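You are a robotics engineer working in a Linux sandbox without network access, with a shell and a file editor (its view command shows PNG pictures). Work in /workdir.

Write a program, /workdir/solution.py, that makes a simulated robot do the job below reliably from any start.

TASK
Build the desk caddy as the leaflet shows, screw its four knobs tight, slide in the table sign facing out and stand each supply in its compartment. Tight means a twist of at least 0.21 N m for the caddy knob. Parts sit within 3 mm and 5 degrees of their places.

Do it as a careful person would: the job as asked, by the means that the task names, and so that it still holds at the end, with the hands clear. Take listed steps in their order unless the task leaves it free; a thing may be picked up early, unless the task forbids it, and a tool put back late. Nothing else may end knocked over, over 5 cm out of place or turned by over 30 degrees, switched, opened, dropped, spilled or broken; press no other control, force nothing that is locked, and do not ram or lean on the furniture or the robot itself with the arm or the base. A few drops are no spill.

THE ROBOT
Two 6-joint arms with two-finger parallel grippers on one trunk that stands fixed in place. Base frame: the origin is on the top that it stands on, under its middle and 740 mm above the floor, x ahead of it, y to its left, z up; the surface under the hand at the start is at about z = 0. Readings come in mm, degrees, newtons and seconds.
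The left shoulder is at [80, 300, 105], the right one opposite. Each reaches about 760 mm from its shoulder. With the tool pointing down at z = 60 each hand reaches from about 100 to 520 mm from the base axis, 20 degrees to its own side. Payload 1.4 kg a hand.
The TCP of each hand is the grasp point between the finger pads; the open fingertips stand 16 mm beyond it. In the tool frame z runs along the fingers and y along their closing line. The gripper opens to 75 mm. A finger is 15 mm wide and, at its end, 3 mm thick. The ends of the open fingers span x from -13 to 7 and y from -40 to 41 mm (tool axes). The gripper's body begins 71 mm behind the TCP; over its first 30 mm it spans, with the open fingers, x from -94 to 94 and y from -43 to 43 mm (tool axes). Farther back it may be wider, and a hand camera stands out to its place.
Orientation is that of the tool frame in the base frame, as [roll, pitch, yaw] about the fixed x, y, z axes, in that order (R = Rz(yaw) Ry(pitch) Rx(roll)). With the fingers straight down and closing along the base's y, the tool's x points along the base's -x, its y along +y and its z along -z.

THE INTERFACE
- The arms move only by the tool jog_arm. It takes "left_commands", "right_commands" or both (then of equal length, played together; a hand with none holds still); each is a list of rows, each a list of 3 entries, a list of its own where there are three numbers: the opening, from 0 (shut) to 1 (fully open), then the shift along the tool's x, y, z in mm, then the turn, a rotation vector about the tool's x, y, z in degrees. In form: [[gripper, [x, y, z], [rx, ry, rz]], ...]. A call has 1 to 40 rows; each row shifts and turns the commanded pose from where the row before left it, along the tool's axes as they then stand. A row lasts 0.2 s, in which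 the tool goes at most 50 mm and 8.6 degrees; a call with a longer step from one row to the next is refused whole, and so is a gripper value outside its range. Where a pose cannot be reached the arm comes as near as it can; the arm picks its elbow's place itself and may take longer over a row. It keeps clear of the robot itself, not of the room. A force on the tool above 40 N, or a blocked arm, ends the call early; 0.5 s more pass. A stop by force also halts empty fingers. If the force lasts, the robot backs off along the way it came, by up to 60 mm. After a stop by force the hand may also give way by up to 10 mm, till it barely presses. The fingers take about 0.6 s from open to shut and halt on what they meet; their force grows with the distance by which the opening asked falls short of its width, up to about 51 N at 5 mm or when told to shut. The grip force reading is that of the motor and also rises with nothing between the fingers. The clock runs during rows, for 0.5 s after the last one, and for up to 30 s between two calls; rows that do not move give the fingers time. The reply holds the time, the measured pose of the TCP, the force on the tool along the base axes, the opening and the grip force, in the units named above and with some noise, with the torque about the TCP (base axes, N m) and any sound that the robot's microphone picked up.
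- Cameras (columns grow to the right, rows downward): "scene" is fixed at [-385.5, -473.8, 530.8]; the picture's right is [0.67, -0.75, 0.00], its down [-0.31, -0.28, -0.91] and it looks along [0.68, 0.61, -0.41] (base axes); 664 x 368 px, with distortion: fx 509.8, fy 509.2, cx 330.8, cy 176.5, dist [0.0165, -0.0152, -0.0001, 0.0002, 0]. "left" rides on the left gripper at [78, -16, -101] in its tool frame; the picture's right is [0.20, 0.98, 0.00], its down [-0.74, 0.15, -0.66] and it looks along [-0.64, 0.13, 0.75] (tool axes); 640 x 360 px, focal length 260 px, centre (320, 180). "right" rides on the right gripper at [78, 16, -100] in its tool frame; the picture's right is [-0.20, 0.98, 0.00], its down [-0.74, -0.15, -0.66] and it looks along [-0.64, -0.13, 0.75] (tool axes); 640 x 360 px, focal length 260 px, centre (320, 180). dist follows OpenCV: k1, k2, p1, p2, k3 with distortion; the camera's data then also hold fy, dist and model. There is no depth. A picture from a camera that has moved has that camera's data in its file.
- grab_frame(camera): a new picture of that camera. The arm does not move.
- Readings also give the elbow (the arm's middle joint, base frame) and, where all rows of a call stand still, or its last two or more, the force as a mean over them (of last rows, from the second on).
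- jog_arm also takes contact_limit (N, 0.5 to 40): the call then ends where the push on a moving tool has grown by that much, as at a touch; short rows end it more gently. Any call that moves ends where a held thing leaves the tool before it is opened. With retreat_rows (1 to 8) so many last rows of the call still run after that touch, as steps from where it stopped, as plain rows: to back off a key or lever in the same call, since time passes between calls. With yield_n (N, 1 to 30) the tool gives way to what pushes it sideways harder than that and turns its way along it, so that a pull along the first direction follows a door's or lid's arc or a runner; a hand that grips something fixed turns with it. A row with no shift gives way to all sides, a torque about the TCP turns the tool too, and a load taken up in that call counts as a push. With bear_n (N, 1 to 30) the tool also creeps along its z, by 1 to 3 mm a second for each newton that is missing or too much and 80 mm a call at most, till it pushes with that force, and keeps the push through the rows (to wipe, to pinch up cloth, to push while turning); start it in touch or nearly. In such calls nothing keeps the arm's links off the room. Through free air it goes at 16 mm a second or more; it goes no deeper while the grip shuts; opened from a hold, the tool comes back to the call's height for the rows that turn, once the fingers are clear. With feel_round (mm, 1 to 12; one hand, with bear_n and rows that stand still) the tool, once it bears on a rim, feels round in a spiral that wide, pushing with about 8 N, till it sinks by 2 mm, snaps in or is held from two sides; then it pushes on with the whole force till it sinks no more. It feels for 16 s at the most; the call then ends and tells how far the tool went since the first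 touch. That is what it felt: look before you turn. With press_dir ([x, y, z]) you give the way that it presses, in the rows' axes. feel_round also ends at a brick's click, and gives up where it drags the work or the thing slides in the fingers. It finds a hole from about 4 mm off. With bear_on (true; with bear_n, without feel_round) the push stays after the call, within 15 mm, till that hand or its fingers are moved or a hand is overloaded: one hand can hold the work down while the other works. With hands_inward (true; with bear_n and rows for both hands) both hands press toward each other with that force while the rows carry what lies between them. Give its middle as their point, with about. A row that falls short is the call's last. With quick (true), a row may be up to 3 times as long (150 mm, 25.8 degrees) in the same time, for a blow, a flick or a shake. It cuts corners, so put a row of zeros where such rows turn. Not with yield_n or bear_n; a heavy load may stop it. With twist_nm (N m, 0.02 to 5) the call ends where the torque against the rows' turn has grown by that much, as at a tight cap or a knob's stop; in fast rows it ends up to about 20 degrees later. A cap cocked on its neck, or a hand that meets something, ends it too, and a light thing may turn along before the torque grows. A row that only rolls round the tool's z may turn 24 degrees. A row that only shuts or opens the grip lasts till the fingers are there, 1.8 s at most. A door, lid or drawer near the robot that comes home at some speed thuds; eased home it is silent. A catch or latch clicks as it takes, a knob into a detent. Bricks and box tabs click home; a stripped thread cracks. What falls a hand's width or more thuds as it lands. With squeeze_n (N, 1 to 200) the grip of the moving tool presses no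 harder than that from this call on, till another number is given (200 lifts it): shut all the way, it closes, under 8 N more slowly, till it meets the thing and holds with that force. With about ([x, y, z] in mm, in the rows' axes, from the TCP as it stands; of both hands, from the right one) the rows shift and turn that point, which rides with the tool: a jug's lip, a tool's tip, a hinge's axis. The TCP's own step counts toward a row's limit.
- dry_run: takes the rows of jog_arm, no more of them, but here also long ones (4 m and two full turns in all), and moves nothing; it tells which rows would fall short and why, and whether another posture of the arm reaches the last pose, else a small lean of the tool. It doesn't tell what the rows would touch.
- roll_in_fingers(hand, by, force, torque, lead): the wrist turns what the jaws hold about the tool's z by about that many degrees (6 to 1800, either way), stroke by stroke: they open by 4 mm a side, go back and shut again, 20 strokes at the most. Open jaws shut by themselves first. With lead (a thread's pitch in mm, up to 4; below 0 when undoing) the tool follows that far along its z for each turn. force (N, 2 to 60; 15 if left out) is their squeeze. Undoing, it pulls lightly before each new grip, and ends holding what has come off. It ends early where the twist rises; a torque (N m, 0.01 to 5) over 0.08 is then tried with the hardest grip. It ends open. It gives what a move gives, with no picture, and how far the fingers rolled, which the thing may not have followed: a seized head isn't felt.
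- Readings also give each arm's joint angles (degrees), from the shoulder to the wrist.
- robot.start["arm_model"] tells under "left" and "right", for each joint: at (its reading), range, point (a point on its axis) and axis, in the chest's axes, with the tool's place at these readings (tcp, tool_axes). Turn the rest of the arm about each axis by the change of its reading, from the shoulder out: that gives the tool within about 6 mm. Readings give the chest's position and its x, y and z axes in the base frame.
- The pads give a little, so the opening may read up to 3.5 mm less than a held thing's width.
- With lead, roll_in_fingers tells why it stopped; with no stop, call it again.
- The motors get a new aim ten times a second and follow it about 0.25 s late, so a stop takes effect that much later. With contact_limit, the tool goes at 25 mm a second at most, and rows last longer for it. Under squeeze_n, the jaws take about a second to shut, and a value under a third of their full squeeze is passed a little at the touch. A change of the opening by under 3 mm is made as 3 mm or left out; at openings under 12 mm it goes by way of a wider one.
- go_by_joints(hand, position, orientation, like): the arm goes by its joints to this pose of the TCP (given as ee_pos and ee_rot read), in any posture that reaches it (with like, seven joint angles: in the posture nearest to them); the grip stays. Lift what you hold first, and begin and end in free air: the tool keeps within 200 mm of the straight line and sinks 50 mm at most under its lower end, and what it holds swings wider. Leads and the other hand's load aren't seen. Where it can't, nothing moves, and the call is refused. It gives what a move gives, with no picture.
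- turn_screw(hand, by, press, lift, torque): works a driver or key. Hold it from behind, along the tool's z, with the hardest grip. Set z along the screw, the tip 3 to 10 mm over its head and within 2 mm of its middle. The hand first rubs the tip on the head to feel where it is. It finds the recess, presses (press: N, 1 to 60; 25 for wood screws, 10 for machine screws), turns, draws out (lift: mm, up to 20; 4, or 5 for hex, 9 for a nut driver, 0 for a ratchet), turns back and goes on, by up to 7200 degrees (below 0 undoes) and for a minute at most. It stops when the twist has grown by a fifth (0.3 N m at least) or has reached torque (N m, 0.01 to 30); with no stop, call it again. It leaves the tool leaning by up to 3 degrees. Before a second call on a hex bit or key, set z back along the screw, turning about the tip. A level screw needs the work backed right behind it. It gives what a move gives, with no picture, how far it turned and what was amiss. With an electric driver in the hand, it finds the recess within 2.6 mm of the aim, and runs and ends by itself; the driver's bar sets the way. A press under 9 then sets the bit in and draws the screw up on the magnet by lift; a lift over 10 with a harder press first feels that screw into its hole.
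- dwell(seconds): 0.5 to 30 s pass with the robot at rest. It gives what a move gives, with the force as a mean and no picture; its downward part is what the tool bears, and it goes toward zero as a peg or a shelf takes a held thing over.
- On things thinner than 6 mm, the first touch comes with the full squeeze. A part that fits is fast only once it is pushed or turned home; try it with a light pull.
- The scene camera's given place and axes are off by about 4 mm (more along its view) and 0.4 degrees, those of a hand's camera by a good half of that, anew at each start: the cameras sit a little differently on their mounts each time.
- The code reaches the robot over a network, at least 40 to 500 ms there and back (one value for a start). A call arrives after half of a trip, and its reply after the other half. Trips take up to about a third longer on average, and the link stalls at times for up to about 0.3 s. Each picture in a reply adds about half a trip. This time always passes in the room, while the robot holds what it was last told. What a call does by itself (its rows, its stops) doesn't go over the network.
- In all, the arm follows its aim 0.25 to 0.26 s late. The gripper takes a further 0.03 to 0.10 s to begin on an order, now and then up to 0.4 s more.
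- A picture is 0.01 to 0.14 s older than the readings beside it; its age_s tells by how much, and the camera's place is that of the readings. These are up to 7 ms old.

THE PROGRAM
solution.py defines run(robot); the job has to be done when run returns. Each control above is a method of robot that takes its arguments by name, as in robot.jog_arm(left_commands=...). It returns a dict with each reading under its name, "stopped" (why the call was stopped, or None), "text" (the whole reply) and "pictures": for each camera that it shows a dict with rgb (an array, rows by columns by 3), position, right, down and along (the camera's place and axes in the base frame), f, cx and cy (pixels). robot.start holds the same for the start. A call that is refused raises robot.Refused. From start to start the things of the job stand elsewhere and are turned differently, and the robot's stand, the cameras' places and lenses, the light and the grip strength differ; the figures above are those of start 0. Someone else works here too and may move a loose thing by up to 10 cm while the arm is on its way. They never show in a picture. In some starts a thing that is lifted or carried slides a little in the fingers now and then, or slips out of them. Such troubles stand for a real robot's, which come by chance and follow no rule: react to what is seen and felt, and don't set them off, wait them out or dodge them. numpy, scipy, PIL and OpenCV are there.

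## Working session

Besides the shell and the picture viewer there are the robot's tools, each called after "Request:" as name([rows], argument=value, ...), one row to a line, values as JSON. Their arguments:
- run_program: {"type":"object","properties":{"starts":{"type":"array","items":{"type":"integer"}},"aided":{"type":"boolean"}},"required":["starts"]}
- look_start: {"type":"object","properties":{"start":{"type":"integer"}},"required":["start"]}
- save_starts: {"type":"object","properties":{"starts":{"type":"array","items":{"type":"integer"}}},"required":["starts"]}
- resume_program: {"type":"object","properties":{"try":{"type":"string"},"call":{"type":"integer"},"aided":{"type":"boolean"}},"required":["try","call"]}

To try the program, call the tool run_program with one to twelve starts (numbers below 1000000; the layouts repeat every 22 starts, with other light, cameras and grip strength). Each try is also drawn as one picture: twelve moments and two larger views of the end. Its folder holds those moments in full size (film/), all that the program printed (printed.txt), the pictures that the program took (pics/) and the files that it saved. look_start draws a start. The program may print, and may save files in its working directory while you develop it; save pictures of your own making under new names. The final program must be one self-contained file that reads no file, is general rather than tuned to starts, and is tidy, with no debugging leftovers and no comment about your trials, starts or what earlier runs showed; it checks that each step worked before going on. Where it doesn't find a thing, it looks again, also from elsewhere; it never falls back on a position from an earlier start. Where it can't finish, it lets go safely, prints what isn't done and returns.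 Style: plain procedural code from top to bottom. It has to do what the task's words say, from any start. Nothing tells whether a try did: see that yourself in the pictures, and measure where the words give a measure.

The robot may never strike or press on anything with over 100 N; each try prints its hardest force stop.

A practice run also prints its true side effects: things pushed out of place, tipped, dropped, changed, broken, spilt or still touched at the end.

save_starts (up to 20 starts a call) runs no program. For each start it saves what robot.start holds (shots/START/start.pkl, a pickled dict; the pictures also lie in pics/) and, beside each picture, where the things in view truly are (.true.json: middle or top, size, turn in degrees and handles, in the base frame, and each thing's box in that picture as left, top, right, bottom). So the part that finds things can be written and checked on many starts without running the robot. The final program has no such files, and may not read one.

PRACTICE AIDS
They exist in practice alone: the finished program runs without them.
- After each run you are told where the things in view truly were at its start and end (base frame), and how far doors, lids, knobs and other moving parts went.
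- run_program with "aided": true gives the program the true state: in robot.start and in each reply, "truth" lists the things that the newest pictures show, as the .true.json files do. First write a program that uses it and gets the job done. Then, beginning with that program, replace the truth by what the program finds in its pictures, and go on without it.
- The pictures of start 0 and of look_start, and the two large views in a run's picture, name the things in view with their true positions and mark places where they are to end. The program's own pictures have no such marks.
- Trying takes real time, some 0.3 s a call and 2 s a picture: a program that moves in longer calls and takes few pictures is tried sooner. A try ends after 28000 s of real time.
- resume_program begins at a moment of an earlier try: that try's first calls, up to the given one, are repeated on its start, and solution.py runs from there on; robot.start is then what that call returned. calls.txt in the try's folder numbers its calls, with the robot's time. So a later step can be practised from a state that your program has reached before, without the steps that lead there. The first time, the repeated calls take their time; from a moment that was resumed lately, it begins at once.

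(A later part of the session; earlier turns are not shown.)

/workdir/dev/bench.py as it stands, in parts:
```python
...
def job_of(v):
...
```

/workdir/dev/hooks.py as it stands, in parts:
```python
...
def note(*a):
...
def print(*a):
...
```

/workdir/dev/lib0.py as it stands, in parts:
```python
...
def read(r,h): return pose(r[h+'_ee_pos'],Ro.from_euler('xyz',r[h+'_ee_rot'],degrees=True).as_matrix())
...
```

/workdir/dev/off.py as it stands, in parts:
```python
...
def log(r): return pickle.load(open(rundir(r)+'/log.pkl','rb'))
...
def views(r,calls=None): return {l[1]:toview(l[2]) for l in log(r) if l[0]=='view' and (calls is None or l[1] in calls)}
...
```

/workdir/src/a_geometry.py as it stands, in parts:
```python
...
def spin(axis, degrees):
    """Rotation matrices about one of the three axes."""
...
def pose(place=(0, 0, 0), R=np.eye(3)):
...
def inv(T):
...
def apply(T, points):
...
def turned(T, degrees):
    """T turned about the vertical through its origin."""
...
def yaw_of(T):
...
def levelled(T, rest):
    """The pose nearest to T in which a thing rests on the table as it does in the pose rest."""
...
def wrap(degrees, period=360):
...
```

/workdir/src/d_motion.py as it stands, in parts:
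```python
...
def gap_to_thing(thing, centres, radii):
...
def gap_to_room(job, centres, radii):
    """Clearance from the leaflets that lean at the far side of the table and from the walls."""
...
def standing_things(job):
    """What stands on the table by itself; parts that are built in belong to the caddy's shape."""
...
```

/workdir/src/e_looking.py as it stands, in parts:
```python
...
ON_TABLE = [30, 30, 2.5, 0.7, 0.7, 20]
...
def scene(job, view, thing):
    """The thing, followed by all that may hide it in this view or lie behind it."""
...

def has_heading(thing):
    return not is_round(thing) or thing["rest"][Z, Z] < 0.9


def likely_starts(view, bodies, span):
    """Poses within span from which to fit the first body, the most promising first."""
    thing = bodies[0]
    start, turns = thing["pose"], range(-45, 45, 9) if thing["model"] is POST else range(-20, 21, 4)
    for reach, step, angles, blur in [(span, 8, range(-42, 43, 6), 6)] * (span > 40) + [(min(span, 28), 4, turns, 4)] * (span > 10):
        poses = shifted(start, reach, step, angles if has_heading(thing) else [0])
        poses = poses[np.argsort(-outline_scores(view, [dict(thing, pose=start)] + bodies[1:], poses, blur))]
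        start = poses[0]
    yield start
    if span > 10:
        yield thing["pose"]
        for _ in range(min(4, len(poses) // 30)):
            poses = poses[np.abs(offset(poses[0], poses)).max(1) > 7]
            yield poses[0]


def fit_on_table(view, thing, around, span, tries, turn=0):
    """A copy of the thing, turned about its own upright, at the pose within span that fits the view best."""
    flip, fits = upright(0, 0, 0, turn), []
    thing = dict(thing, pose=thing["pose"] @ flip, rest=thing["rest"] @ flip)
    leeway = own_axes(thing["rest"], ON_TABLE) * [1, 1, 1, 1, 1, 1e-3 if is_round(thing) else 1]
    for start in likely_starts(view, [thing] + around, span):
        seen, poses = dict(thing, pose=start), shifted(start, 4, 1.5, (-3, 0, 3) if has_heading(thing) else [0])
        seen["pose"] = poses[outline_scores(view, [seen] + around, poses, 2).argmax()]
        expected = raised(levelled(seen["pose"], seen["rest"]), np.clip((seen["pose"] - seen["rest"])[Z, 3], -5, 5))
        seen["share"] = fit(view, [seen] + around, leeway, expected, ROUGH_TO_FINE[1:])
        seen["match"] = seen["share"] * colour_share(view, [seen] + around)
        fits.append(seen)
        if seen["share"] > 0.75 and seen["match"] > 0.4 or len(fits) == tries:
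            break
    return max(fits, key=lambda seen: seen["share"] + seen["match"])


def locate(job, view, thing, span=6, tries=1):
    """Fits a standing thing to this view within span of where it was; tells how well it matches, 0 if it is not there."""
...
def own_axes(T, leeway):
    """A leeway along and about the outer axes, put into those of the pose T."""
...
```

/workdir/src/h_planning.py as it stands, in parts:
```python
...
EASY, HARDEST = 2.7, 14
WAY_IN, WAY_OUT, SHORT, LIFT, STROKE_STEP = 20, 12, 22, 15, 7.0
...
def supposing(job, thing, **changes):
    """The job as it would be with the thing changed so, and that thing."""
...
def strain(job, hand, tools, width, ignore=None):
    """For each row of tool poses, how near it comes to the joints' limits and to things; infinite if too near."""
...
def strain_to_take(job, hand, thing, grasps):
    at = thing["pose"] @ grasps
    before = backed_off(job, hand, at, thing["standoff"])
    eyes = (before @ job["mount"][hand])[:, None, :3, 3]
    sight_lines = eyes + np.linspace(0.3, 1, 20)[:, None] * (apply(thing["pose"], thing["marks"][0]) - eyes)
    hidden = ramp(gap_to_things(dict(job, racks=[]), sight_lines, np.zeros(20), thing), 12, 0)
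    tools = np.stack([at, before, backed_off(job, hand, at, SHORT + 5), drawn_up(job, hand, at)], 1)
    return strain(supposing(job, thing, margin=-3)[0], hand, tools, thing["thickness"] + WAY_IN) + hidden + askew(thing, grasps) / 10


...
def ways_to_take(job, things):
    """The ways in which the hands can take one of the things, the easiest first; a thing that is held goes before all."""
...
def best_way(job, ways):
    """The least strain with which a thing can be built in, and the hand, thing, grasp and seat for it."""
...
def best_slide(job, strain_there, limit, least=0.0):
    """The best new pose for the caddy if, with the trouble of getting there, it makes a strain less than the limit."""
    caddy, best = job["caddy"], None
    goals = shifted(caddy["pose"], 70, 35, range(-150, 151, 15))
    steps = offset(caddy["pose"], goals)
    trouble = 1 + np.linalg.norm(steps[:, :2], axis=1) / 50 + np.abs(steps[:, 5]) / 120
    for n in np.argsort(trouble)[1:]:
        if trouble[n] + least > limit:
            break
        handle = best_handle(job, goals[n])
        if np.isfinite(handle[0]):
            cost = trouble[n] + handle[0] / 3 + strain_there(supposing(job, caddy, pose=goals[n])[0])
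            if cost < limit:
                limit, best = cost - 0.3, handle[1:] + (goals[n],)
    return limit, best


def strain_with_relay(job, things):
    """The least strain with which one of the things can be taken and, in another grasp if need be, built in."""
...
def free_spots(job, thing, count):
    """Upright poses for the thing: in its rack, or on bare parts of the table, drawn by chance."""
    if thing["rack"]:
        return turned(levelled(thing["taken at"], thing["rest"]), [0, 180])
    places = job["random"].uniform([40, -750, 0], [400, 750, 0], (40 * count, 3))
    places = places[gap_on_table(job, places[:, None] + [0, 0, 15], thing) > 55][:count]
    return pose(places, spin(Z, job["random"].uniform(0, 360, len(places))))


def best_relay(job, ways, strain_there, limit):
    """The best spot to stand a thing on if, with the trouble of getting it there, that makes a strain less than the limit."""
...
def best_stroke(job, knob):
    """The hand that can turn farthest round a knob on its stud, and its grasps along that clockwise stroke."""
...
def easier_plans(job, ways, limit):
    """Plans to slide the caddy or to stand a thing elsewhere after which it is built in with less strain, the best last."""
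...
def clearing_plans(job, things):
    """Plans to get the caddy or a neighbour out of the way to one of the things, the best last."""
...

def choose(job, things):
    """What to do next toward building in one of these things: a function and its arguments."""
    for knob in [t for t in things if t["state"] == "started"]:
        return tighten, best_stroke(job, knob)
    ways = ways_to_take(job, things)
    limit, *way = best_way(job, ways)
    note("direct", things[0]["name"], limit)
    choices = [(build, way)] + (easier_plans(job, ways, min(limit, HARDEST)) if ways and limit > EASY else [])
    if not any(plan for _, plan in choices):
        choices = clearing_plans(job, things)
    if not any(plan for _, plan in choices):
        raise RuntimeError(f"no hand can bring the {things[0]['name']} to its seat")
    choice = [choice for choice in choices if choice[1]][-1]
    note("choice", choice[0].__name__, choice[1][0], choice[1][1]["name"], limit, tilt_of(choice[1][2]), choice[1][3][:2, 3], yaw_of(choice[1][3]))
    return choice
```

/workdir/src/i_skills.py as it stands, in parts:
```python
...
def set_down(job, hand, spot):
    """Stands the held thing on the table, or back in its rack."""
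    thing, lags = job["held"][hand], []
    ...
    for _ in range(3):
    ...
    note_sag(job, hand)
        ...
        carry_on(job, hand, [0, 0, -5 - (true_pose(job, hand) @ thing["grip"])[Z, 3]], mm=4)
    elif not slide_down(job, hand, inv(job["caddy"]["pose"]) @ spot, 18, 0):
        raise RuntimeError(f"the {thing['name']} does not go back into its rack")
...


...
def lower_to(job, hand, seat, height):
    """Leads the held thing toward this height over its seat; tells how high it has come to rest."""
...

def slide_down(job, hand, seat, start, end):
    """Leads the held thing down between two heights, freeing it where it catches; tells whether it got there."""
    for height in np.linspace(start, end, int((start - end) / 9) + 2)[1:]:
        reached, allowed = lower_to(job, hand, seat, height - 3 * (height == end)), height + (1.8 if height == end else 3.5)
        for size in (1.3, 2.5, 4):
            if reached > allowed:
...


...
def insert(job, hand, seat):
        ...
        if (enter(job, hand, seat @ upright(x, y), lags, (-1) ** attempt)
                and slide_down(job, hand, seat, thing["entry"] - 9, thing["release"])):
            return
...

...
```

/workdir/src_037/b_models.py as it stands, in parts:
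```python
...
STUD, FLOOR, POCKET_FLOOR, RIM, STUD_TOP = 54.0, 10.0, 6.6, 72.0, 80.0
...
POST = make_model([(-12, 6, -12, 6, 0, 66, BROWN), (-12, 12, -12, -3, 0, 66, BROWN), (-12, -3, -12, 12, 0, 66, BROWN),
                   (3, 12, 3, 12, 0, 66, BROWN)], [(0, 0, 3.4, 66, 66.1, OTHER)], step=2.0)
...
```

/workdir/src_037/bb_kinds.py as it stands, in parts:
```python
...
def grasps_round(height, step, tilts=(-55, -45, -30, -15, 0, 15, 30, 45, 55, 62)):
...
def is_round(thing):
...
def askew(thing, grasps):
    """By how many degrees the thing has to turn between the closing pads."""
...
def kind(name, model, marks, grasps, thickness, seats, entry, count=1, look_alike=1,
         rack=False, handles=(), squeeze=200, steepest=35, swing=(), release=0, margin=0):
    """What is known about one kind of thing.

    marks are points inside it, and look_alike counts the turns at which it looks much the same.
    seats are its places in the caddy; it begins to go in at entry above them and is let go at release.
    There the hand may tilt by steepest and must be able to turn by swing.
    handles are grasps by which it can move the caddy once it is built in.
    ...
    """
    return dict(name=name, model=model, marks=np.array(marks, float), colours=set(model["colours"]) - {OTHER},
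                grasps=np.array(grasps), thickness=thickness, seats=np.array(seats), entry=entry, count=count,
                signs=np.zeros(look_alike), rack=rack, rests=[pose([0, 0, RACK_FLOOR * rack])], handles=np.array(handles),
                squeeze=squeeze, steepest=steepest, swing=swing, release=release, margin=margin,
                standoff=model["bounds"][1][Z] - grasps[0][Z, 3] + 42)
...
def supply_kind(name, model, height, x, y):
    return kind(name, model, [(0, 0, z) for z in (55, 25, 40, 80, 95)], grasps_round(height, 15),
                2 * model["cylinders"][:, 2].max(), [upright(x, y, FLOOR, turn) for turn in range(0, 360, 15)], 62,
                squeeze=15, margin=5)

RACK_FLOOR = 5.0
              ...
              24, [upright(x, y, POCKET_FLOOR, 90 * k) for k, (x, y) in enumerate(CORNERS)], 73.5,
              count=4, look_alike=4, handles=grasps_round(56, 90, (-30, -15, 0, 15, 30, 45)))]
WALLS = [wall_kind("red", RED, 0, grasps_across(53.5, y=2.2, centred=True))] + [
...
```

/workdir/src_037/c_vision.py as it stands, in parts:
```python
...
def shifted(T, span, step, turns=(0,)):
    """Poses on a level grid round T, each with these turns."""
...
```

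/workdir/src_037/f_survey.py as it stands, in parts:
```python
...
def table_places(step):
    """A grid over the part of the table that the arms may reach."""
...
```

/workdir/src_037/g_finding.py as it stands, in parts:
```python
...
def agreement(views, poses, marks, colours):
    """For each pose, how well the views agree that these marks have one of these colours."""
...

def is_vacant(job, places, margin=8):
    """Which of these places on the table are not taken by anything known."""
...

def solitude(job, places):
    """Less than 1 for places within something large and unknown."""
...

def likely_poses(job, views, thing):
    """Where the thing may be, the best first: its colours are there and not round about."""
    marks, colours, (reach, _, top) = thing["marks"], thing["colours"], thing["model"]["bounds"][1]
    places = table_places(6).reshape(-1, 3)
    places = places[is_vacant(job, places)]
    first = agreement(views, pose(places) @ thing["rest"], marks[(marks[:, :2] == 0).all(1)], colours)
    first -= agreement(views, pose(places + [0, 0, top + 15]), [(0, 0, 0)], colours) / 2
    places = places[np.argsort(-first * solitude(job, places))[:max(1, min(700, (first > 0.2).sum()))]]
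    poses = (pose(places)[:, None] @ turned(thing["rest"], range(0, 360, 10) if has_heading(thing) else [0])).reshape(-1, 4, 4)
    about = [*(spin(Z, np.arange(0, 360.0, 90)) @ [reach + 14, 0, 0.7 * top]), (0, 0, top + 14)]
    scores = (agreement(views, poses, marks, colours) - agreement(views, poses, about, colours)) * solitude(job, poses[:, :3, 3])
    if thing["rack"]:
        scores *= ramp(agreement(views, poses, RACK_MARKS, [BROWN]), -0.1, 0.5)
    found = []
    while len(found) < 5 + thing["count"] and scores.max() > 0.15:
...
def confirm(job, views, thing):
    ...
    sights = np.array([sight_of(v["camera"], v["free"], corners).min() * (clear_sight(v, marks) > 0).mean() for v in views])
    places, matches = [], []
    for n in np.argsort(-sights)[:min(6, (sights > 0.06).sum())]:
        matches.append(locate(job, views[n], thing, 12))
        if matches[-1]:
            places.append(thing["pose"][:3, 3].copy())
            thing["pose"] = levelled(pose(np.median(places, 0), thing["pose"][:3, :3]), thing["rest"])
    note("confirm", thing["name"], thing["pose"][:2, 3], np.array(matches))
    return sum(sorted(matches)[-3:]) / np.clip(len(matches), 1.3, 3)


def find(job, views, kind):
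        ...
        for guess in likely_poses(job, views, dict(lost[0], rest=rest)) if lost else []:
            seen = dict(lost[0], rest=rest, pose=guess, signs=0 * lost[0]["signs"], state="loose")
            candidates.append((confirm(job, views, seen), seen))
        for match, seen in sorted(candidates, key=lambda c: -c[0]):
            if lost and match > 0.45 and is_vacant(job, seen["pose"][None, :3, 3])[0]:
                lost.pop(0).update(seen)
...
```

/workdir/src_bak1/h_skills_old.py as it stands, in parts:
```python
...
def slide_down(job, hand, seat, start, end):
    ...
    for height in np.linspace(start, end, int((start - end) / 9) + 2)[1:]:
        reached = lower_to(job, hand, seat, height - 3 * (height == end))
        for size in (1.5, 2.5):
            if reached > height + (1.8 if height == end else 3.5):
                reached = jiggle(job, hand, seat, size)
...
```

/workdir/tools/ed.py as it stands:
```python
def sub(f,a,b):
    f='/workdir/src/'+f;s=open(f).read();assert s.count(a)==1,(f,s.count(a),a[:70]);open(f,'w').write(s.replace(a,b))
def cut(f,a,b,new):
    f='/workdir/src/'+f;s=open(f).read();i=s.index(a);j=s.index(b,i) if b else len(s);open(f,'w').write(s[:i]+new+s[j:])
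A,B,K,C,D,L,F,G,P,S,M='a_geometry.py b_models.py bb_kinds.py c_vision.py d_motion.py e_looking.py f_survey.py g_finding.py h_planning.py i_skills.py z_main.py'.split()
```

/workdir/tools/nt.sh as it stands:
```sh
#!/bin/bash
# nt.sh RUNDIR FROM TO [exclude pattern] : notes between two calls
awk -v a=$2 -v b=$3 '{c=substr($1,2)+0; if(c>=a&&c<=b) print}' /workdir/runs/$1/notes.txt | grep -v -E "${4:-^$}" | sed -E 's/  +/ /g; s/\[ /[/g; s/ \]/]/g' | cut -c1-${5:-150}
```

```bash
cd /workdir && cat > /tmp/e3.py <<'EOF'
exec(open('/workdir/tools/ed.py').read())
sub(S,'def slide_down(job, hand, seat, start, end):','def slide_down(job, hand, seat, start, end, slack):')
sub(S,'''        reached, allowed = lower_to(job, hand, seat, height - 3 * (height == end)), height + (1.8 if height == end else 3.5)
''','''        reached = lower_to(job, hand, seat, height - 3 * (height == end))
        allowed = height + (slack if height == end else max(slack, 3.5))
''')
sub(S,'thing["entry"] - 9, thing["release"])):','thing["entry"] - 9, thing["release"], thing["slack"] + 0.4 * attempt)):')
sub(S,'@ spot, 18, 0):','@ spot, 18, 0, 5):')
sub(K,'release=0, margin=0):','release=0, slack=1.8, margin=0):')
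sub(K,'and is let go at release.','and is let go within slack of release.')
sub(K,'release=release, margin=margin,','release=release, slack=slack, margin=margin,')
sub(K,'squeeze=15, margin=5)','squeeze=15, slack=6, margin=5)')
EOF
python3 /tmp/e3.py; tools/nt.sh 037_start229 200 420 'signs|lag|in hand|lower|settle|line up|jiggle|confirm|likely' 130 | grep -n -B1 -A60 "Trouble" | head -90
```

```text
95-[364 658s] reach miss [0.64 1.38 -7.75 -8.52 -1.05 -4.93]
96:[364 658s] Trouble: a pose is out of reach
97-[365 659s] CHECKPOINT before post
98-[365 659s] direct post inf
99-[365 659s] choice relay left post inf 62.0 [95.01 669.48] -163.38
100-[368 679s] locate post 0.0 0.0 [40.42 13.21 -0.24 0.1 -0.04 15.]
101-[368 679s] locate post 0.0 0.0 [87.71 22.33 -0.54 -0.33 0.11 -48.]
102:[368 679s] Trouble: the post is not where it was
103-[369 680s] CHECKPOINT before post
104-[371 684s] STOPPED jog_arm stopped in row 8 (left hand): the arm was blocked; the commanded pose is now the measured one
105:[371 684s] Trouble: stopped in row 8 (left hand): the arm was blocked
106-[372 685s] CHECKPOINT before post
107-[382 695s] locate post 0.12 0.72 [-2.87 13.4 0.79 0.03 -0.06 -68.27]
108-[382 695s] locate post 0.96 0.89 [-4.9 4.96 0.34 0.75 0.86 -109.68]
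109-[382 695s] locate post 0.99 0.88 [-1.72 -1.69 5. 1. 1.06 1.28]
110-[382 695s] locate post 0.96 0.9 [-19.5 -21.85 0.77 -1.38 -0.15 170.28]
111-[382 695s] locate post 0.99 0.88 [-1.56 -1.46 5. 1. 1.06 1.31]
112-[382 695s] locate post 0.84 0.89 [-2.01 -3.69 4.23 0.82 -0.56 -6.99]
113-[382 695s] locate post 0.93 0.89 [-44.25 32.45 5.1 -1.33 -1.18 141.96]
114-[382 695s] locate post 0.29 0.03 [-16.41 3.82 -0.92 0.69 0.6 -51.24]
115-[382 695s] locate post 0.37 0.04 [-12.63 6.9 0.79 0.14 0.33 17.02]
116-[382 695s] locate post 0.36 0.34 [-11.75 8.49 3.59 -0.02 -0.26 101.15]
117-[382 695s] locate post 0.16 0.29 [-28.08 13.56 1.62 -0.23 0.01 35.54]
118-[382 695s] found post 0.87 [444.05 876.34 0.] -48.42 [0. -0.49 -0.76 -0.27]
119-[382 695s] direct post inf
120-[382 695s] choice relay left post inf 58.0 [377.4 13.57] -175.96
121-[385 718s] locate post 0.93 0.97 [-3.96 0.88 4.31 0.89 0.68 -1.15]
122-[386 718s] reach miss [-34.74 -2.31 -24.23 -0.85 -0.13 -0.78]
123-[388 721s] locate post 0.88 0.95 [0.38 9.32 -0.09 -0.48 -0.28 -9.62]
124-[389 722s] CHECKPOINT before post
125-[389 722s] direct post inf
126-[389 722s] choice relay left post inf 62.0 [42.31 672.53] -61.47
127-[392 743s] locate post 0.93 0.96 [2.21 -10.47 0.4 0.04 -0.13 8.89]
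128-[393 744s] CHECKPOINT before post
129-[393 744s] direct post inf
130-[393 744s] choice relay left post inf 58.0 [114.73 622.94] -75.54
131-[396 763s] locate post 0.83 0.97 [0.78 4.91 -1.52 -0.15 0.45 4.13]
132-[397 763s] reach miss [-33.22 4.62 -28.36 3.66 -0.79 2.08]
133-[399 766s] locate post 0.96 0.96 [-1.86 5.69 1.15 -0.11 -0.51 -16.58]
134-[400 767s] CHECKPOINT before post
135-[400 767s] direct post inf
136:[400 767s] Trouble: no hand can bring the post to its seat
137-[401 784s] CHECKPOINT before post
138-[401 784s] direct post inf
139:[401 784s] Trouble: no hand can bring the post to its seat
140-[402 801s] CHECKPOINT before post
141-[402 801s] direct post inf
142:[402 801s] Trouble: no hand can bring the post to its seat
143-[403 817s] CHECKPOINT before post
144-[403 817s] direct post inf
145:[403 817s] Trouble: no hand can bring the post to its seat
146-[404 834s] CHECKPOINT before post
147-[404 834s] direct post inf
148:[404 834s] Trouble: no hand can bring the post to its seat
149-[405 851s] CHECKPOINT before post
150-[405 851s] direct post inf
151:[405 851s] Trouble: no hand can bring the post to its seat
152-[411 875s] STOPPED jog_arm stopped in row 29 (left hand): the arm was blocked; the commanded pose is now the measured one
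153:[411 875s] Trouble: stopped in row 29 (left hand): the arm was blocked
154-[415 879s] STOPPED jog_arm stopped in row 7 (left hand): the arm was blocked; the commanded pose is now the measured one
155:[415 879s] Trouble: stopped in row 7 (left hand): the arm was blocked
156-[416 880s] real time 1152.78
```

```bash
cd /workdir && tools/nt.sh 037_start229 345 365 'signs|in hand|lower|settle|line up|jiggle|confirm|likely' 130; python3 dev/r3.py 037_start229 385,388,399 1.2
```

```text
[345 573s] locate post 1.0 0.94 [6.54 -17.49 -0.08 -0.25 -0.59 -76.52]
[346 574s] CHECKPOINT before post
[346 574s] direct post inf
[346 574s] choice relay left post inf 55.0 [113.86 650.65] -173.5
[349 593s] locate post 0.92 0.94 [-20.7 -1.96 3.23 -0.42 1.5 -13.28]
[350 594s] CHECKPOINT before post
[350 594s] direct post inf
[350 594s] choice relay left post inf 58.0 [91.83 655.31] -19.88
[353 614s] locate post 0.8 0.94 [20.36 4.45 -0.08 0.17 -0.84 15.14]
[354 615s] CHECKPOINT before post
[354 615s] direct post inf
[354 615s] choice relay left post inf 55.0 [48.52 688.62] -44.45
[357 635s] locate post 0.94 0.95 [-21.93 0.88 1.16 -0.25 1.14 -15.32]
[358 637s] CHECKPOINT before post
[358 637s] direct post inf
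[358 637s] choice relay left post inf 58.0 [92.51 677.38] -34.65
[361 655s] locate post 0.91 0.95 [1.38 -3.6 0.52 0.17 -0.19 0.4]
[362 655s] reach miss [-16.05 -5.28 -7.31 0.3 -0.35 0.51]
[363 658s] lag [0.04 -1.11 -2.03 -0.87 -0.08 0.22] [-0.42 -2.22 0.39]
[364 658s] locate post 1.0 0.95 [-7.37 1.23 -4.22 0.31 -0.99 -9.85]
[364 658s] reach miss [0.64 1.38 -7.75 -8.52 -1.05 -4.93]
[364 658s] Trouble: a pose is out of reach
[365 659s] CHECKPOINT before post
[365 659s] direct post inf
[365 659s] choice relay left post inf 62.0 [95.01 669.48] -163.38
```

View /workdir/v/v2.png

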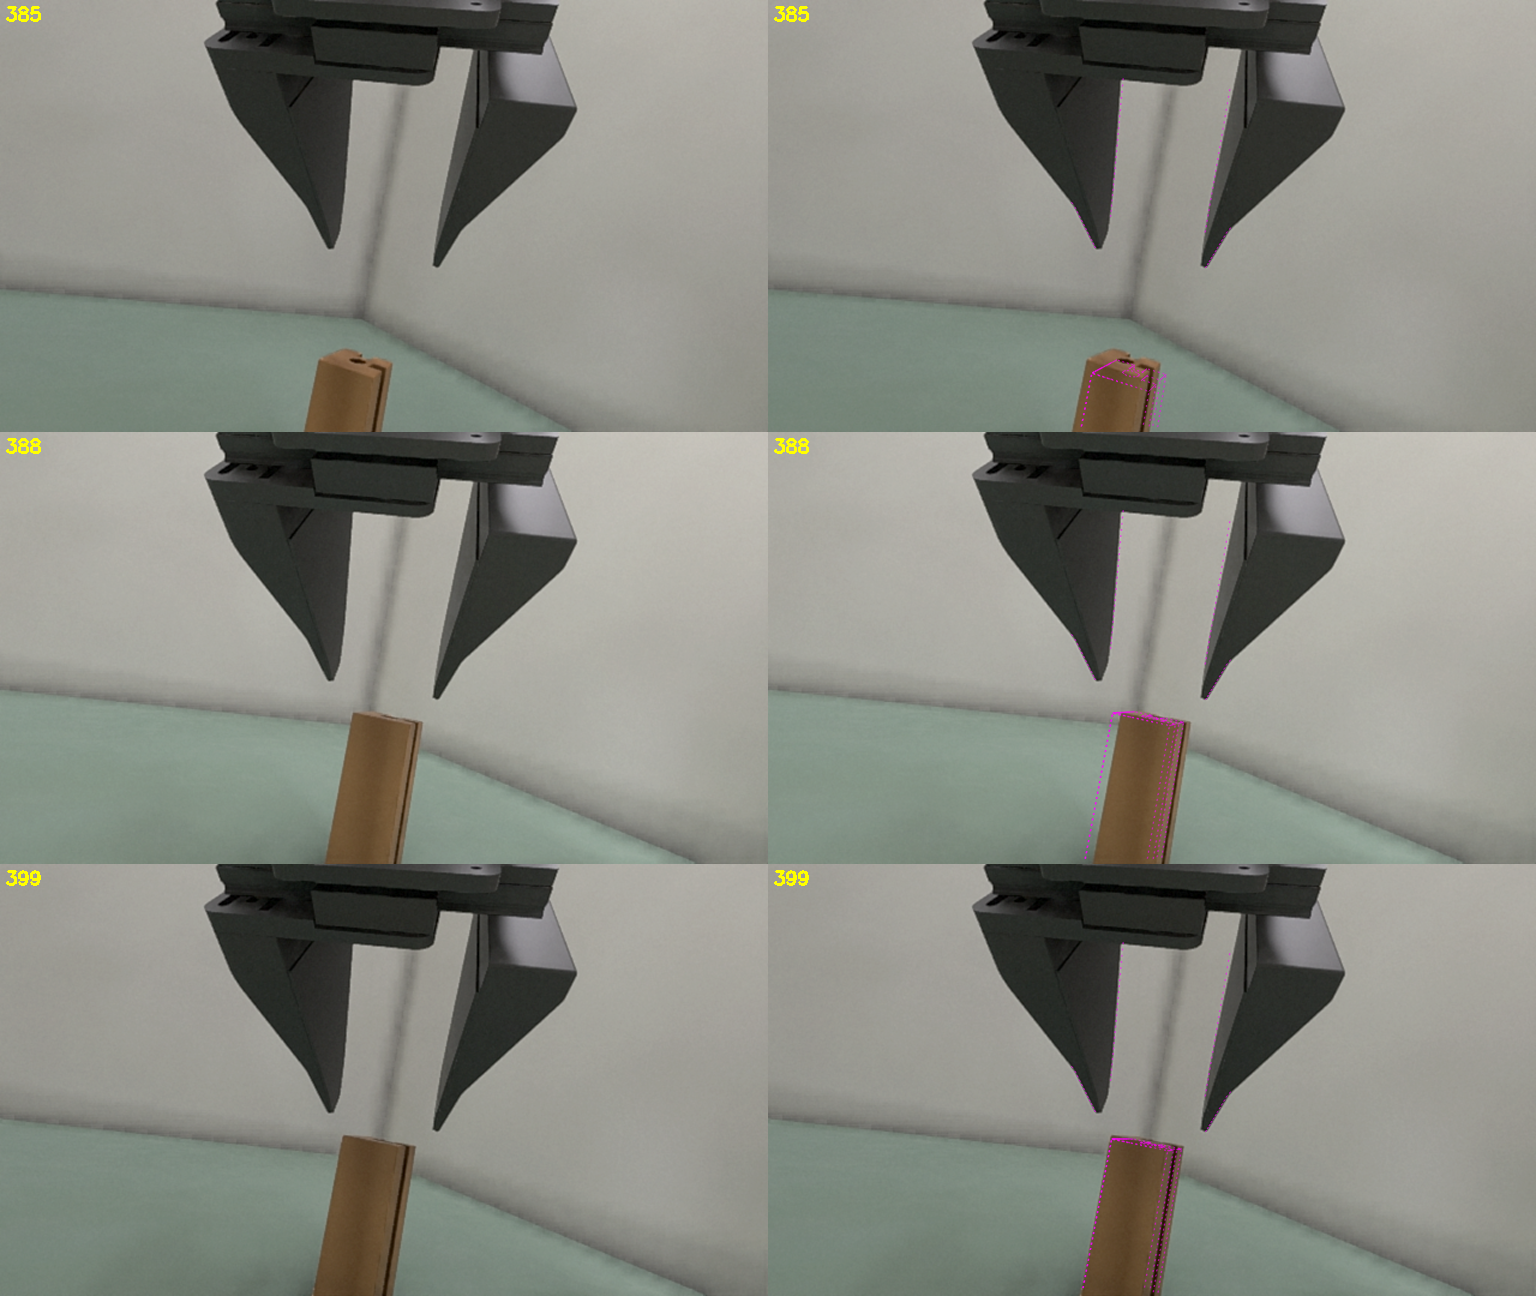

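```bash
cd /workdir && cat > /tmp/e4.py <<'EOF'
exec(open('/workdir/tools/ed.py').read())
sub(L,'''def likely_starts(view, bodies, span):''','''def shows_heading(view, thing):
    """Whether the view tells how the thing is turned; from a post's sides alone, that is mixed up with its distance."""
    eye = apply(inv(thing["pose"]), view["camera"][:3, 3]) - thing["model"]["bounds"][1] * [0, 0, 1]
    return eye[Z] > 0.4 * np.hypot(eye[X], eye[Y]) if thing["model"] is POST else has_heading(thing)


def likely_starts(view, bodies, span):''')
sub(L,'angles if has_heading(thing) else [0])','angles if shows_heading(view, thing) else [0])')
sub(L,'''    leeway = own_axes(thing["rest"], ON_TABLE) * [1, 1, 1, 1, 1, 1e-3 if is_round(thing) else 1]
''','''    leeway = own_axes(thing["rest"], ON_TABLE) * [1, 1, 1, 1, 1, 1e-3 if is_round(thing) else 1 if shows_heading(view, thing) else 0.03]
''')
sub(L,'(-3, 0, 3) if has_heading(thing) else [0])','(-3, 0, 3) if shows_heading(view, thing) else [0])')
sub(G,'''    for n in np.argsort(-sights)[:min(6, (sights > 0.06).sum())]:
        matches.append(locate(job, views[n], thing, 12))
        if matches[-1]:
            places.append(thing["pose"][:3, 3].copy())
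            thing["pose"] = levelled(pose(np.median(places, 0), thing["pose"][:3, :3]), thing["rest"])
''','''    for n in np.argsort(-sights)[:min(6, (sights > 0.06).sum())]:
        matches.append(locate(job, views[n], thing, 12))
        if matches[-1]:
            found.append([*thing["pose"][:3, 3], yaw_of(thing["pose"] @ inv(thing["rest"]))])
            shift = np.subtract(found, found[-1])
            shift = np.median(np.c_[shift[:, :3], wrap(shift[:, 3], 360 / len(thing["signs"]))], 0)
            thing["pose"] = levelled(pose(shift[:3]) @ turned(thing["pose"], shift[3]), thing["rest"])
''')
sub(G,'places, matches = [], []','found, matches = [], []')
EOF
python3 /tmp/e4.py; cat > dev/g1.py <<'EOF'
exec(open('/workdir/dev/bench.py').read())
r='037_start229';L=log(r)
for l in L:
    if l[0]=='call' and l[1] in(345,388): print([(t['name'],t.get('middle'),t.get('turn')) for t in l[4].get('truth',[]) if 'post' in t['name']])
V=views(r,[345,349,353,357,361,364,385,388,392,396,399]);t0=None
for c,v in V.items():
    job=job_of(v);t=max([t for t in v['things'] if t['name']=='post'],key=lambda t:t['pose'][1,3])
    if t0 is None: t0=t['pose'];print('survey',t0[:3,3],yaw_of(t0))
    t['pose']=t0;eye=apply(inv(t0),v['camera'][:3,3])-[0,0,66];m=locate(job,v,t,28 if c not in(364,388,399) else 6,6);t0=t['pose']
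    print(c,round(eye[2]/np.hypot(*eye[:2]),2),round(m,2),t0[:3,3],round(wrap(yaw_of(t0),90),1))
EOF
python3 dev/g1.py; cat dev/t18.py | head -30; python3 dev/t11.py 9 1 | tail
```

```text
[('corner post', None, None), ('corner post', None, None), ('corner post', None, None), ('corner post', None, None)]
[('corner post', None, None), ('corner post', None, None), ('corner post', None, None), ('corner post', None, None)]
survey [443.76 876.07   4.96] -49.837545985387685
345 0.01 0.94 [443.34 875.72   4.68] 40.5
349 0.17 0.86 [445.35 877.68   7.88] 40.4
353 0.16 0.85 [441.77 879.15   4.28] 40.6
357 0.23 0.89 [445.82 878.6    8.65] 40.3
361 0.13 0.87 [442.51 880.55   9.17] 40.5
364 -0.0 0.94 [444.11 876.31   5.19] 40.3
385 0.27 0.9 [442.05 879.85   4.33] 40.5
388 0.1 0.9 [445.64 880.9    4.78] 43.9
392 0.17 0.77 [444.62 881.57   3.99] 43.8
396 0.3 0.9 [444.19 876.72   4.51] 41.8
399 0.07 0.91 [444.61 877.6    4.87] 40.8
src=open('/workdir/dev/t11.py').read()
src=src.replace("    for kinds in STEPS:\n        names","    for kinds in ALL[:int(sys.argv[2].split(',')[0])]:\n        for k in kinds:\n            for t in [t for t in job['things'] if t['name']==k['name']]: build_in(job,t,free_seats(job,t)[0],'built')\n    for kinds in STEPS:\n        names").replace("if len(sys.argv)>2:","ALL=STEPS\nif len(sys.argv)>2:").replace("range(14)","range(6)")
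exec(src)
9 5s Lyel10:1.0 Lred10:1.4 SLIDE(l [  0.   0. -30.]) Lgre20:1.4 SLIDE(l [  22.   27. -105.]) Lblu10:1.4
```

```bash
cd /workdir && (timeout 560 python3 dev/t11.py 0,1,2,3,4,5,6,7,8,10 > /tmp/a.txt 2>&1 &); timeout 560 python3 dev/t11.py 9,11,12,13,14,15,16,17,18,19,20,21 > /tmp/b.txt 2>&1; cut -c1-700 /tmp/a.txt /tmp/b.txt
```

```text
0 315s Lpos0:1.2 Lpos15:1.2 Lpos15:1.6 Lpos0:2.5 Lyel10:0.4 Lgre0:1.4 Lred10:1.6 Lblu0:1.7 Llow10:0.9 Lupp10:0.8 Lkno0:0.5 Lkno0:0.9 Lkno0:1.5 Lkno0:1.7 Ltab0:1.3 Lglu15:2.4 SLIDE(l [  0.   0. -30.]) Lcra30:3.6 SLIDE(l [ 0.  0. 90.]) Lglu30:4.1 SLIDE(l [  0.   0. -45.]) Lpen30:4.3
1 206s Rpos0:1.2 Rpos0:1.4 Rpos15:2.2 Rpos15:2.2 Rblu10:0.5 Rred10:0.9 SLIDE(r [-34.  -9. -60.]) Ryel10:1.0 SLIDE(r [  9.  34. 150.]) Rgre10:0.7 Rlow10:0.7 Rupp10:0.9 Rkno0:0.5 Rkno0:0.5 Rkno0:1.6 RELAY(l knob [392. 135.] t0 to [144. -94.]) Rkno0:1.0 Rtab0:2.2 Rglu15:3.4 Rcra30:4.3 SLIDE(r [ 34.   9. -15.]) Rglu30:4.1 SLIDE(r [ 0. -0. 15.]) Rpen30:5.1
9 245s Lpos15:1.2 Lpos0:1.3 SLIDE(l [ 0.  0. 30.]) Lpos15:1.5 RELAY(l post [461. 867.] t58 to [346. 101.]) Lpos15:1.4 Lred20:0.8 Lyel10:1.1 SLIDE(l [ -5. -35. -60.]) Lgre20:1.0 SLIDE(l [  0.   0. -90.]) Lblu20:1.0 Llow10:0.6 Lupp10:1.2 Lkno0:0.5 Lkno0:0.5 Lkno0:0.8 Lkno0:2.3 Ltab15:2.0 Lglu15:1.8 Lcra30:3.4 SLIDE(l [ -0.   0. -30.]) Lglu30:3.4 SLIDE(l [ 0.  0. 90.]) Lpen30:3.8
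11 239s Lpos0:1.2 Lpos0:1.3 Lpos0:1.5 SLIDE(l [ -0.   0. -90.]) Lpos0:1.6 Lblu10:0.8 Lgre0:1.1 Lred10:2.1 SLIDE(l [ 0.  0. 30.]) Lyel0:1.6 Llow0:1.3 Lupp10:1.1 Lkno0:0.5 Lkno0:0.6 Lkno0:0.9 Lkno0:2.4 SLIDE(l [ 0.  0. 45.]) Ltab15:2.3 Lglu15:1.9 SLIDE(l [  1.  35. -15.]) Lcra30:3.9 Lglu30:4.6 SLIDE(l [-16.  68. -45.]) Lpen30:3.9
```

```bash
cd /workdir && python3 - <<'EOF'
exec(open('/workdir/tools/ed.py').read())
sub(P,'goals = shifted(caddy["pose"], 70, 35, range(-150, 151, 15))','goals = shifted(caddy["pose"], 70, 35, range(-150, 151, 30 if limit < HARDEST / 2 else 15))')
EOF
ls shots/8 shots/30 shots/52 shots/8/pics; python3 - <<'EOF'
import json,glob,cv2,numpy as np
ims=[]
for n in (8,30,52):
    f=glob.glob(f'/workdir/shots/{n}/pics/*scene*.true.json')[0];d=json.load(open(f))
    T=d if isinstance(d,list) else d.get('things',d)
    for t in T:
        if any(k in t['name'] for k in('glue','tube','base')): print(n,{k:v for k,v in t.items() if k!='handles'})
    ims.append(cv2.imread(glob.glob(f'/workdir/shots/{n}/pics/*scene.png')[0]))
cv2.imwrite('/workdir/v/v2.png',cv2.resize(ims[0],None,fx=2,fy=2,interpolation=cv2.INTER_CUBIC))
EOF
```

```text
shots/30:
pics
start.pkl

shots/52:
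pics
start.pkl

shots/8:
pics
start.pkl

shots/8/pics:
000_left.json
000_left.png
000_left.true.json
000_right.json
000_right.png
000_right.true.json
000_scene.json
000_scene.png
000_scene.true.json
8 {'name': 'caddy base', 'centre': [161.0, -69.0, 40.0], 'size': [140.0, 140.0, 80.0], 'yaw': -62.0, 'tilt': 0, 'foot_top_z': [0.0, 81.0], 'box': [258, 202, 325, 258]}
8 {'name': 'crayon tube', 'centre': [310.0, -372.0, 51.0], 'size': [41.0, 41.0, 102.0], 'yaw': -170.0, 'tilt': 0, 'foot_top_z': [0.0, 102.0], 'box': [421, 222, 442, 271]}
8 {'name': 'glue stick', 'centre': [216.0, -377.0, 55.0], 'size': [30.0, 30.0, 110.0], 'yaw': 144.0, 'tilt': 0, 'foot_top_z': [0.0, 110.0], 'box': [397, 232, 412, 285]}
8 {'name': 'glue bottle', 'centre': [115.0, -100.0, 29.0], 'size': [38.0, 38.0, 130.0], 'yaw': 157.0, 'tilt': 90, 'foot_top_z': [6.0, 51.0], 'box': [279, 230, 303, 260]}
8 {'name': 'pencil tube', 'centre': [473.0, -386.0, 56.0], 'size': [35.0, 35.0, 112.0], 'yaw': 116.0, 'tilt': 0, 'foot_top_z': [0.0, 112.0], 'box': [471, 204, 489, 252]}
30 {'name': 'caddy base', 'centre': [161.0, -69.0, 40.0], 'size': [140.0, 140.0, 80.0], 'yaw': -62.0, 'tilt': 0, 'foot_top_z': [0.0, 81.0], 'box': [249, 210, 293, 262]}
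30 {'name': 'crayon tube', 'centre': [310.0, -372.0, 51.0], 'size': [41.0, 41.0, 102.0], 'yaw': -170.0, 'tilt': 0, 'foot_top_z': [0.0, 102.0], 'box': [411, 228, 432, 279]}
30 {'name': 'glue stick', 'centre': [216.0, -377.0, 55.0], 'size': [30.0, 30.0, 110.0], 'yaw': 144.0, 'tilt': 0, 'foot_top_z': [0.0, 110.0], 'box': [382, 234, 398, 290]}
30 {'name': 'glue bottle', 'centre': [115.0, -100.0, 29.0], 'size': [38.0, 38.0, 130.0], 'yaw': 157.0, 'tilt': 90, 'foot_top_z': [6.0, 51.0], 'box': [270, 235, 289, 263]}
30 {'name': 'pencil tube', 'centre': [473.0, -386.0, 56.0], 'size': [35.0, 35.0, 112.0], 'yaw': 116.0, 'tilt': 0, 'foot_top_z': [0.0, 112.0], 'box': [467, 213, 485, 264]}
52 {'name': 'caddy base', 'centre': [161.0, -69.0, 40.0], 'size': [140.0, 140.0, 80.0], 'yaw': -62.0, 'tilt': 0, 'foot_top_z': [0.0, 81.0], 'box': [247, 199, 288, 250]}
52 {'name': 'crayon tube', 'centre': [310.0, -372.0, 51.0], 'size': [41.0, 41.0, 102.0], 'yaw': -170.0, 'tilt': 0, 'foot_top_z': [0.0, 102.0], 'box': [404, 228, 426, 279]}
52 {'name': 'glue stick', 'centre': [216.0, -377.0, 55.0], 'size': [30.0, 30.0, 110.0], 'yaw': 144.0, 'tilt': 0, 'foot_top_z': [0.0, 110.0], 'box': [373, 236, 390, 291]}
52 {'name': 'glue bottle', 'centre': [115.0, -100.0, 29.0], 'size': [38.0, 38.0, 130.0], 'yaw': 157.0, 'tilt': 90, 'foot_top_z': [6.0, 51.0], 'box': [268, 226, 283, 257]}
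52 {'name': 'pencil tube', 'centre': [473.0, -386.0, 56.0], 'size': [35.0, 35.0, 112.0], 'yaw': 116.0, 'tilt': 0, 'foot_top_z': [0.0, 112.0], 'box': [464, 211, 484, 262]}
```

View /workdir/v/v2.png

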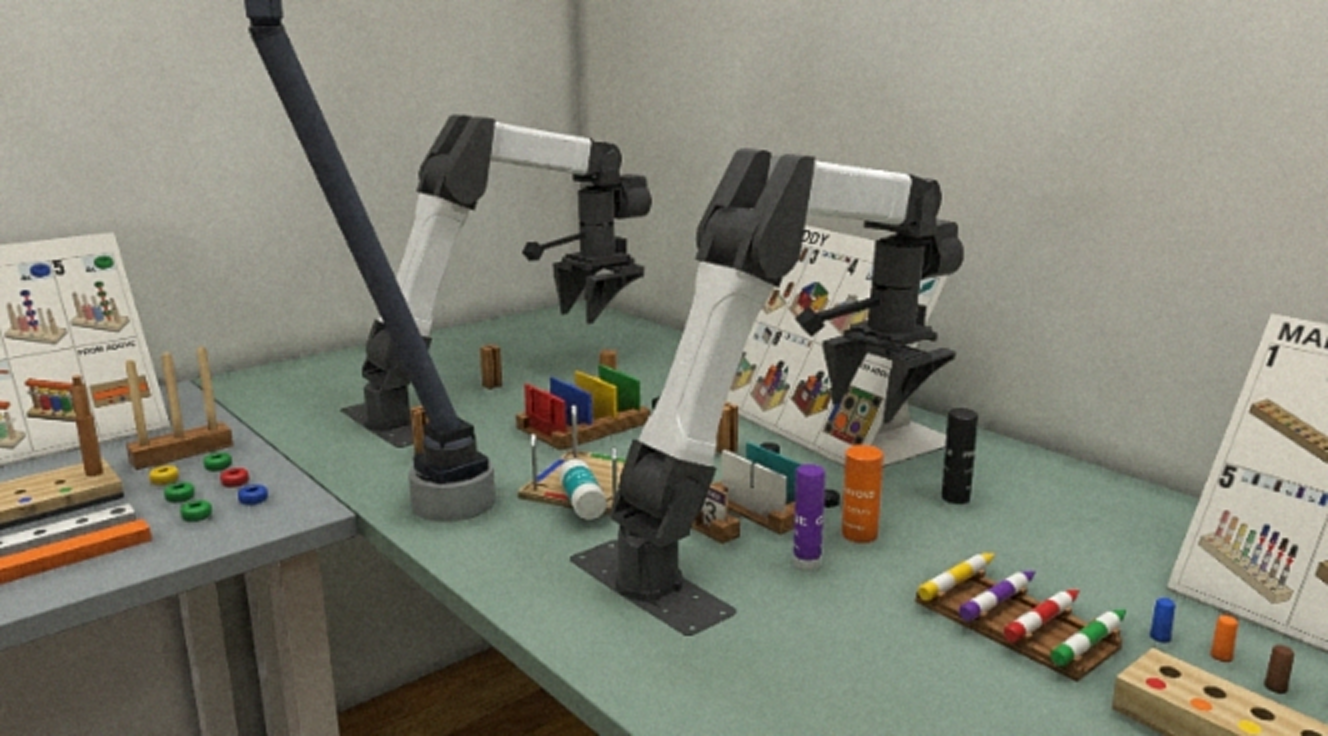

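```bash
cd /workdir && cat > /tmp/e5.py <<'EOF'
exec(open('/workdir/tools/ed.py').read())
sub(K,'rack=False, handles=(),','rack=False, topples=False, handles=(),')
sub(K,'''                signs=np.zeros(look_alike), rack=rack, rests=[pose([0, 0, RACK_FLOOR * rack])], handles=np.array(handles),
''','''                signs=np.zeros(look_alike), rack=rack, rests=rests, handles=np.array(handles),
''')
sub(K,'''    """
    return dict(name=name,''','''    """
    rests = [pose([0, 0, RACK_FLOOR * rack])] + [pose([0, 0, thickness / 2], spin(Y, 90))] * topples
    return dict(name=name,''')
sub(K,'''    marks are points inside it, and look_alike counts the turns at which it looks much the same.
''','''    marks are points inside it, and look_alike counts the turns at which it looks much the same.
    It is found standing, in a rack or by itself, or, if it topples, also on its side.
''')
sub(K,'''for z in (55, 25, 40, 80, 95)], grasps_round(height, 15),
''','''for z in (55, 25, 40, 80, 95)],
                grasps_round(height, 15) + grasps_round(56, 180, (-62, -55, -45, 45, 55, 62)),
''')
sub(K,'squeeze=15, slack=6','topples=True, squeeze=15, slack=6')
sub(K,'count=4, look_alike=4, handles','count=4, look_alike=4, topples=True, handles')
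sub(L,'''def has_heading(thing):
    return not is_round(thing) or thing["rest"][Z, Z] < 0.9
''','''def is_lying(thing):
    return thing["rest"][Z, Z] < 0.9


def has_heading(thing):
    return not is_round(thing) or is_lying(thing)
''')
sub(L,'''if thing["model"] is POST else has_heading(thing)''','''if thing["model"] is POST and not is_lying(thing) else has_heading(thing)''')
cut(G,'def is_vacant(','def solitude(','''def grounded(job, places):
    """These places, on the table or on the base."""
    on_base = np.abs(apply(inv(job["caddy"]["pose"]), places)[:, :2]).max(1) < 70
    return np.c_[places[:, :2], FLOOR * on_base]


def is_vacant(job, places, margin=8):
    """Which of these places are not taken by anything known."""
    spots = grounded(job, places)[:, None] + [0, 0, 9]
    return np.min([gap_to_room(job, spots, 0)] + [gap_to_thing(t, spots, margin) for t in standing_things(job)], 0) > 0


''')
cut(G,'def likely_poses(','    if thing["rack"]:','''def likely_poses(job, views, thing):
    """Where the thing may be, the best first: its colours are there and not round about."""
    marks, colours, (reach, _, length) = thing["marks"], thing["colours"], thing["model"]["bounds"][1]
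    rest = pose(apply(thing["rest"], marks[0]) * [-1, -1, 0]) @ thing["rest"]
    places = grounded(job, table_places(6).reshape(-1, 3))
    places = places[is_vacant(job, places) & (is_lying(thing) | (places[:, Z] == 0))]
    first = agreement(views, pose(places) @ rest, marks[np.abs(apply(rest, marks)[:, :2]).max(1) < 1], colours)
    first -= agreement(views, pose(places), [(0, 0, 15 + (2 * reach if is_lying(thing) else length))], colours) / 2
    places = places[np.argsort(-first * solitude(job, places))[:max(1, min(700, (first > 0.2).sum()))]]
    poses = (pose(places[:, None], spin(Z, np.arange(0, 360.0, 10 if has_heading(thing) else 360))) @ rest).reshape(-1, 4, 4)
    about = np.array([*(spin(Z, np.arange(0, 360.0, 90)) @ [reach + 14, 0, 0.7 * length]), (0, 0, length + 14), (0, 0, -14)])
    scores = agreement(views, poses, marks, colours) - agreement(views, poses, about[apply(rest, about)[:, Z] > 0], colours)
    scores *= solitude(job, poses[:, :3, 3])
''')
sub(G,'''            seen = dict(lost[0], rest=rest, pose=guess, signs=0 * lost[0]["signs"], state="loose")''',
'''            seen = dict(lost[0], rest=pose([0, 0, guess[Z, 3]], rest[:3, :3]), pose=guess, signs=0 * lost[0]["signs"], state="loose")''')
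sub(G,'''is_vacant(job, seen["pose"][None, :3, 3])[0]''','''is_vacant(job, apply(seen["pose"], seen["marks"][:1]))[0]''')
sub(P,'''    return strain(supposing(job, thing, margin=-3)[0], hand, tools, thing["thickness"] + WAY_IN) + hidden + askew(thing, grasps) / 10''',
'''    lever = np.abs(grasps[:, Z, 3] - thing["marks"][0, Z]) * np.hypot(*thing["pose"][:2, Z])
    cost = strain(supposing(job, thing, margin=-3)[0], hand, tools, thing["thickness"] + WAY_IN)
    return cost + hidden + askew(thing, grasps) / 10 + lever / 15''')
sub(P,'''        return tighten, best_stroke(job, knob)
    ways = ways_to_take(job, things)
''','''        return tighten, best_stroke(job, knob)
    ways = ways_to_take(job, [t for t in standing_things(job) if is_lying(t) and grounded(job, apply(t["pose"], t["marks"]))[:, Z].any()])
    if ways and ways[0][1]["name"] != things[0]["name"]:
        plan = best_relay(job, ways, lambda there, moved: strain_with_relay(there, [moved]), HARDEST)[1]
        if plan:
            return relay, plan
    ways = ways_to_take(job, things)
''')
EOF
python3 /tmp/e5.py; grep -n "clutter" src/*.py | cut -c1-190
```

```text
src/g_finding.py:23:    job["clutter"] = KDTree(places[~bare][is_vacant(job, places[~bare], 25), :2])
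src/g_finding.py:69:    return 1 - 0.5 * ramp(job["clutter"].query_ball_point(places[:, :2], 60, return_length=True), 20, 50)
src/g_finding.py:154:        views += look_round(job, np.pad(job["clutter"].data, ((0, 0), (0, 1))), 4, views)
src/h_planning.py:125:    clutter = job["clutter"].query(points[..., :2])[0].min(1)
src/h_planning.py:126:    return np.minimum.reduce([gap_to_things(job, points, radii, ignore), gap_to_fixtures(job, points, radii), clutter,
```

```bash
cd /workdir && cat > /tmp/e6.py <<'EOF'
exec(open('/workdir/tools/ed.py').read())
cut(P,'def choose(job, things):','''    choice = [choice for''','''def building_plans(job, things):
    """Plans toward building in one of the things, the best last."""
    ways = ways_to_take(job, things)
    limit, *way = best_way(job, ways)
    note("direct", things[0]["name"], limit)
    choices = [(build, way)] + (easier_plans(job, ways, min(limit, HARDEST)) if ways and limit > EASY else [])
    return choices if any(plan for _, plan in choices) else clearing_plans(job, things)


def choose(job, things):
    """What to do next toward building in one of these things: a function and its arguments.

    Any other thing that a hand holds or that lies on the base is stood on the table first.
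    """
    for knob in [t for t in things if t["state"] == "started"]:
        return tighten, best_stroke(job, knob)
    on_base = [t for t in standing_things(job) if is_lying(t) and grounded(job, apply(t["pose"], t["marks"]))[:, Z].any()]
    strays = [way for way in ways_to_take(job, on_base) if all(way[1] is not t for t in things)]
    if strays:
        choices = [(relay, best_relay(job, strays, lambda there, moved: strain_with_relay(there, [moved]), HARDEST)[1])]
    else:
        choices = building_plans(job, things)
    if not any(plan for _, plan in choices):
        raise RuntimeError(f"no hand can bring the {things[0]['name']} to its seat")
''')
sub(P,'choice[1][1]["name"], limit, tilt_of','choice[1][1]["name"], tilt_of')
EOF
python3 /tmp/e6.py; cat dev/m2.py; sed -i 's/LAST=4/LAST=1/' dev/m2.py; python3 tools/build.py dev/m2.py
```

```text
LAST=4
def relink(job):
    job.setdefault('lead',dict.fromkeys(SIDE,np.zeros(6)));job.setdefault('aim known',dict.fromkeys(SIDE,False));job.setdefault('barred',{h:[] for h in SIDE})
    for t in job['things']+job['racks']: t.setdefault('margin',0);t.setdefault('missing',False)
    for t in job['things'][1:]:
        k=[k for k in KINDS if k['name']==t['name']][0]
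        t.update({a:b for a,b in k.items() if a!='signs'})
    job['caddy']['model']=joined([(BASE,np.eye(4))]+[(t['model'],t['seat']) for t in job['things'] if is_in(t)]) if any(is_in(t) for t in job['things']) else BASE
def main(robot):
    job=new_job(Spy(robot)) if STATE is None else restore(robot)
    if STATE is not None: relink(job)
    if STATE is not None or any(attempt(job,survey) for _ in range(3)):
        for kinds in STEPS[:globals().get('LAST',99)]:
            if not do_step(job,kinds): break
    finish_job(job)
2319 lines
```

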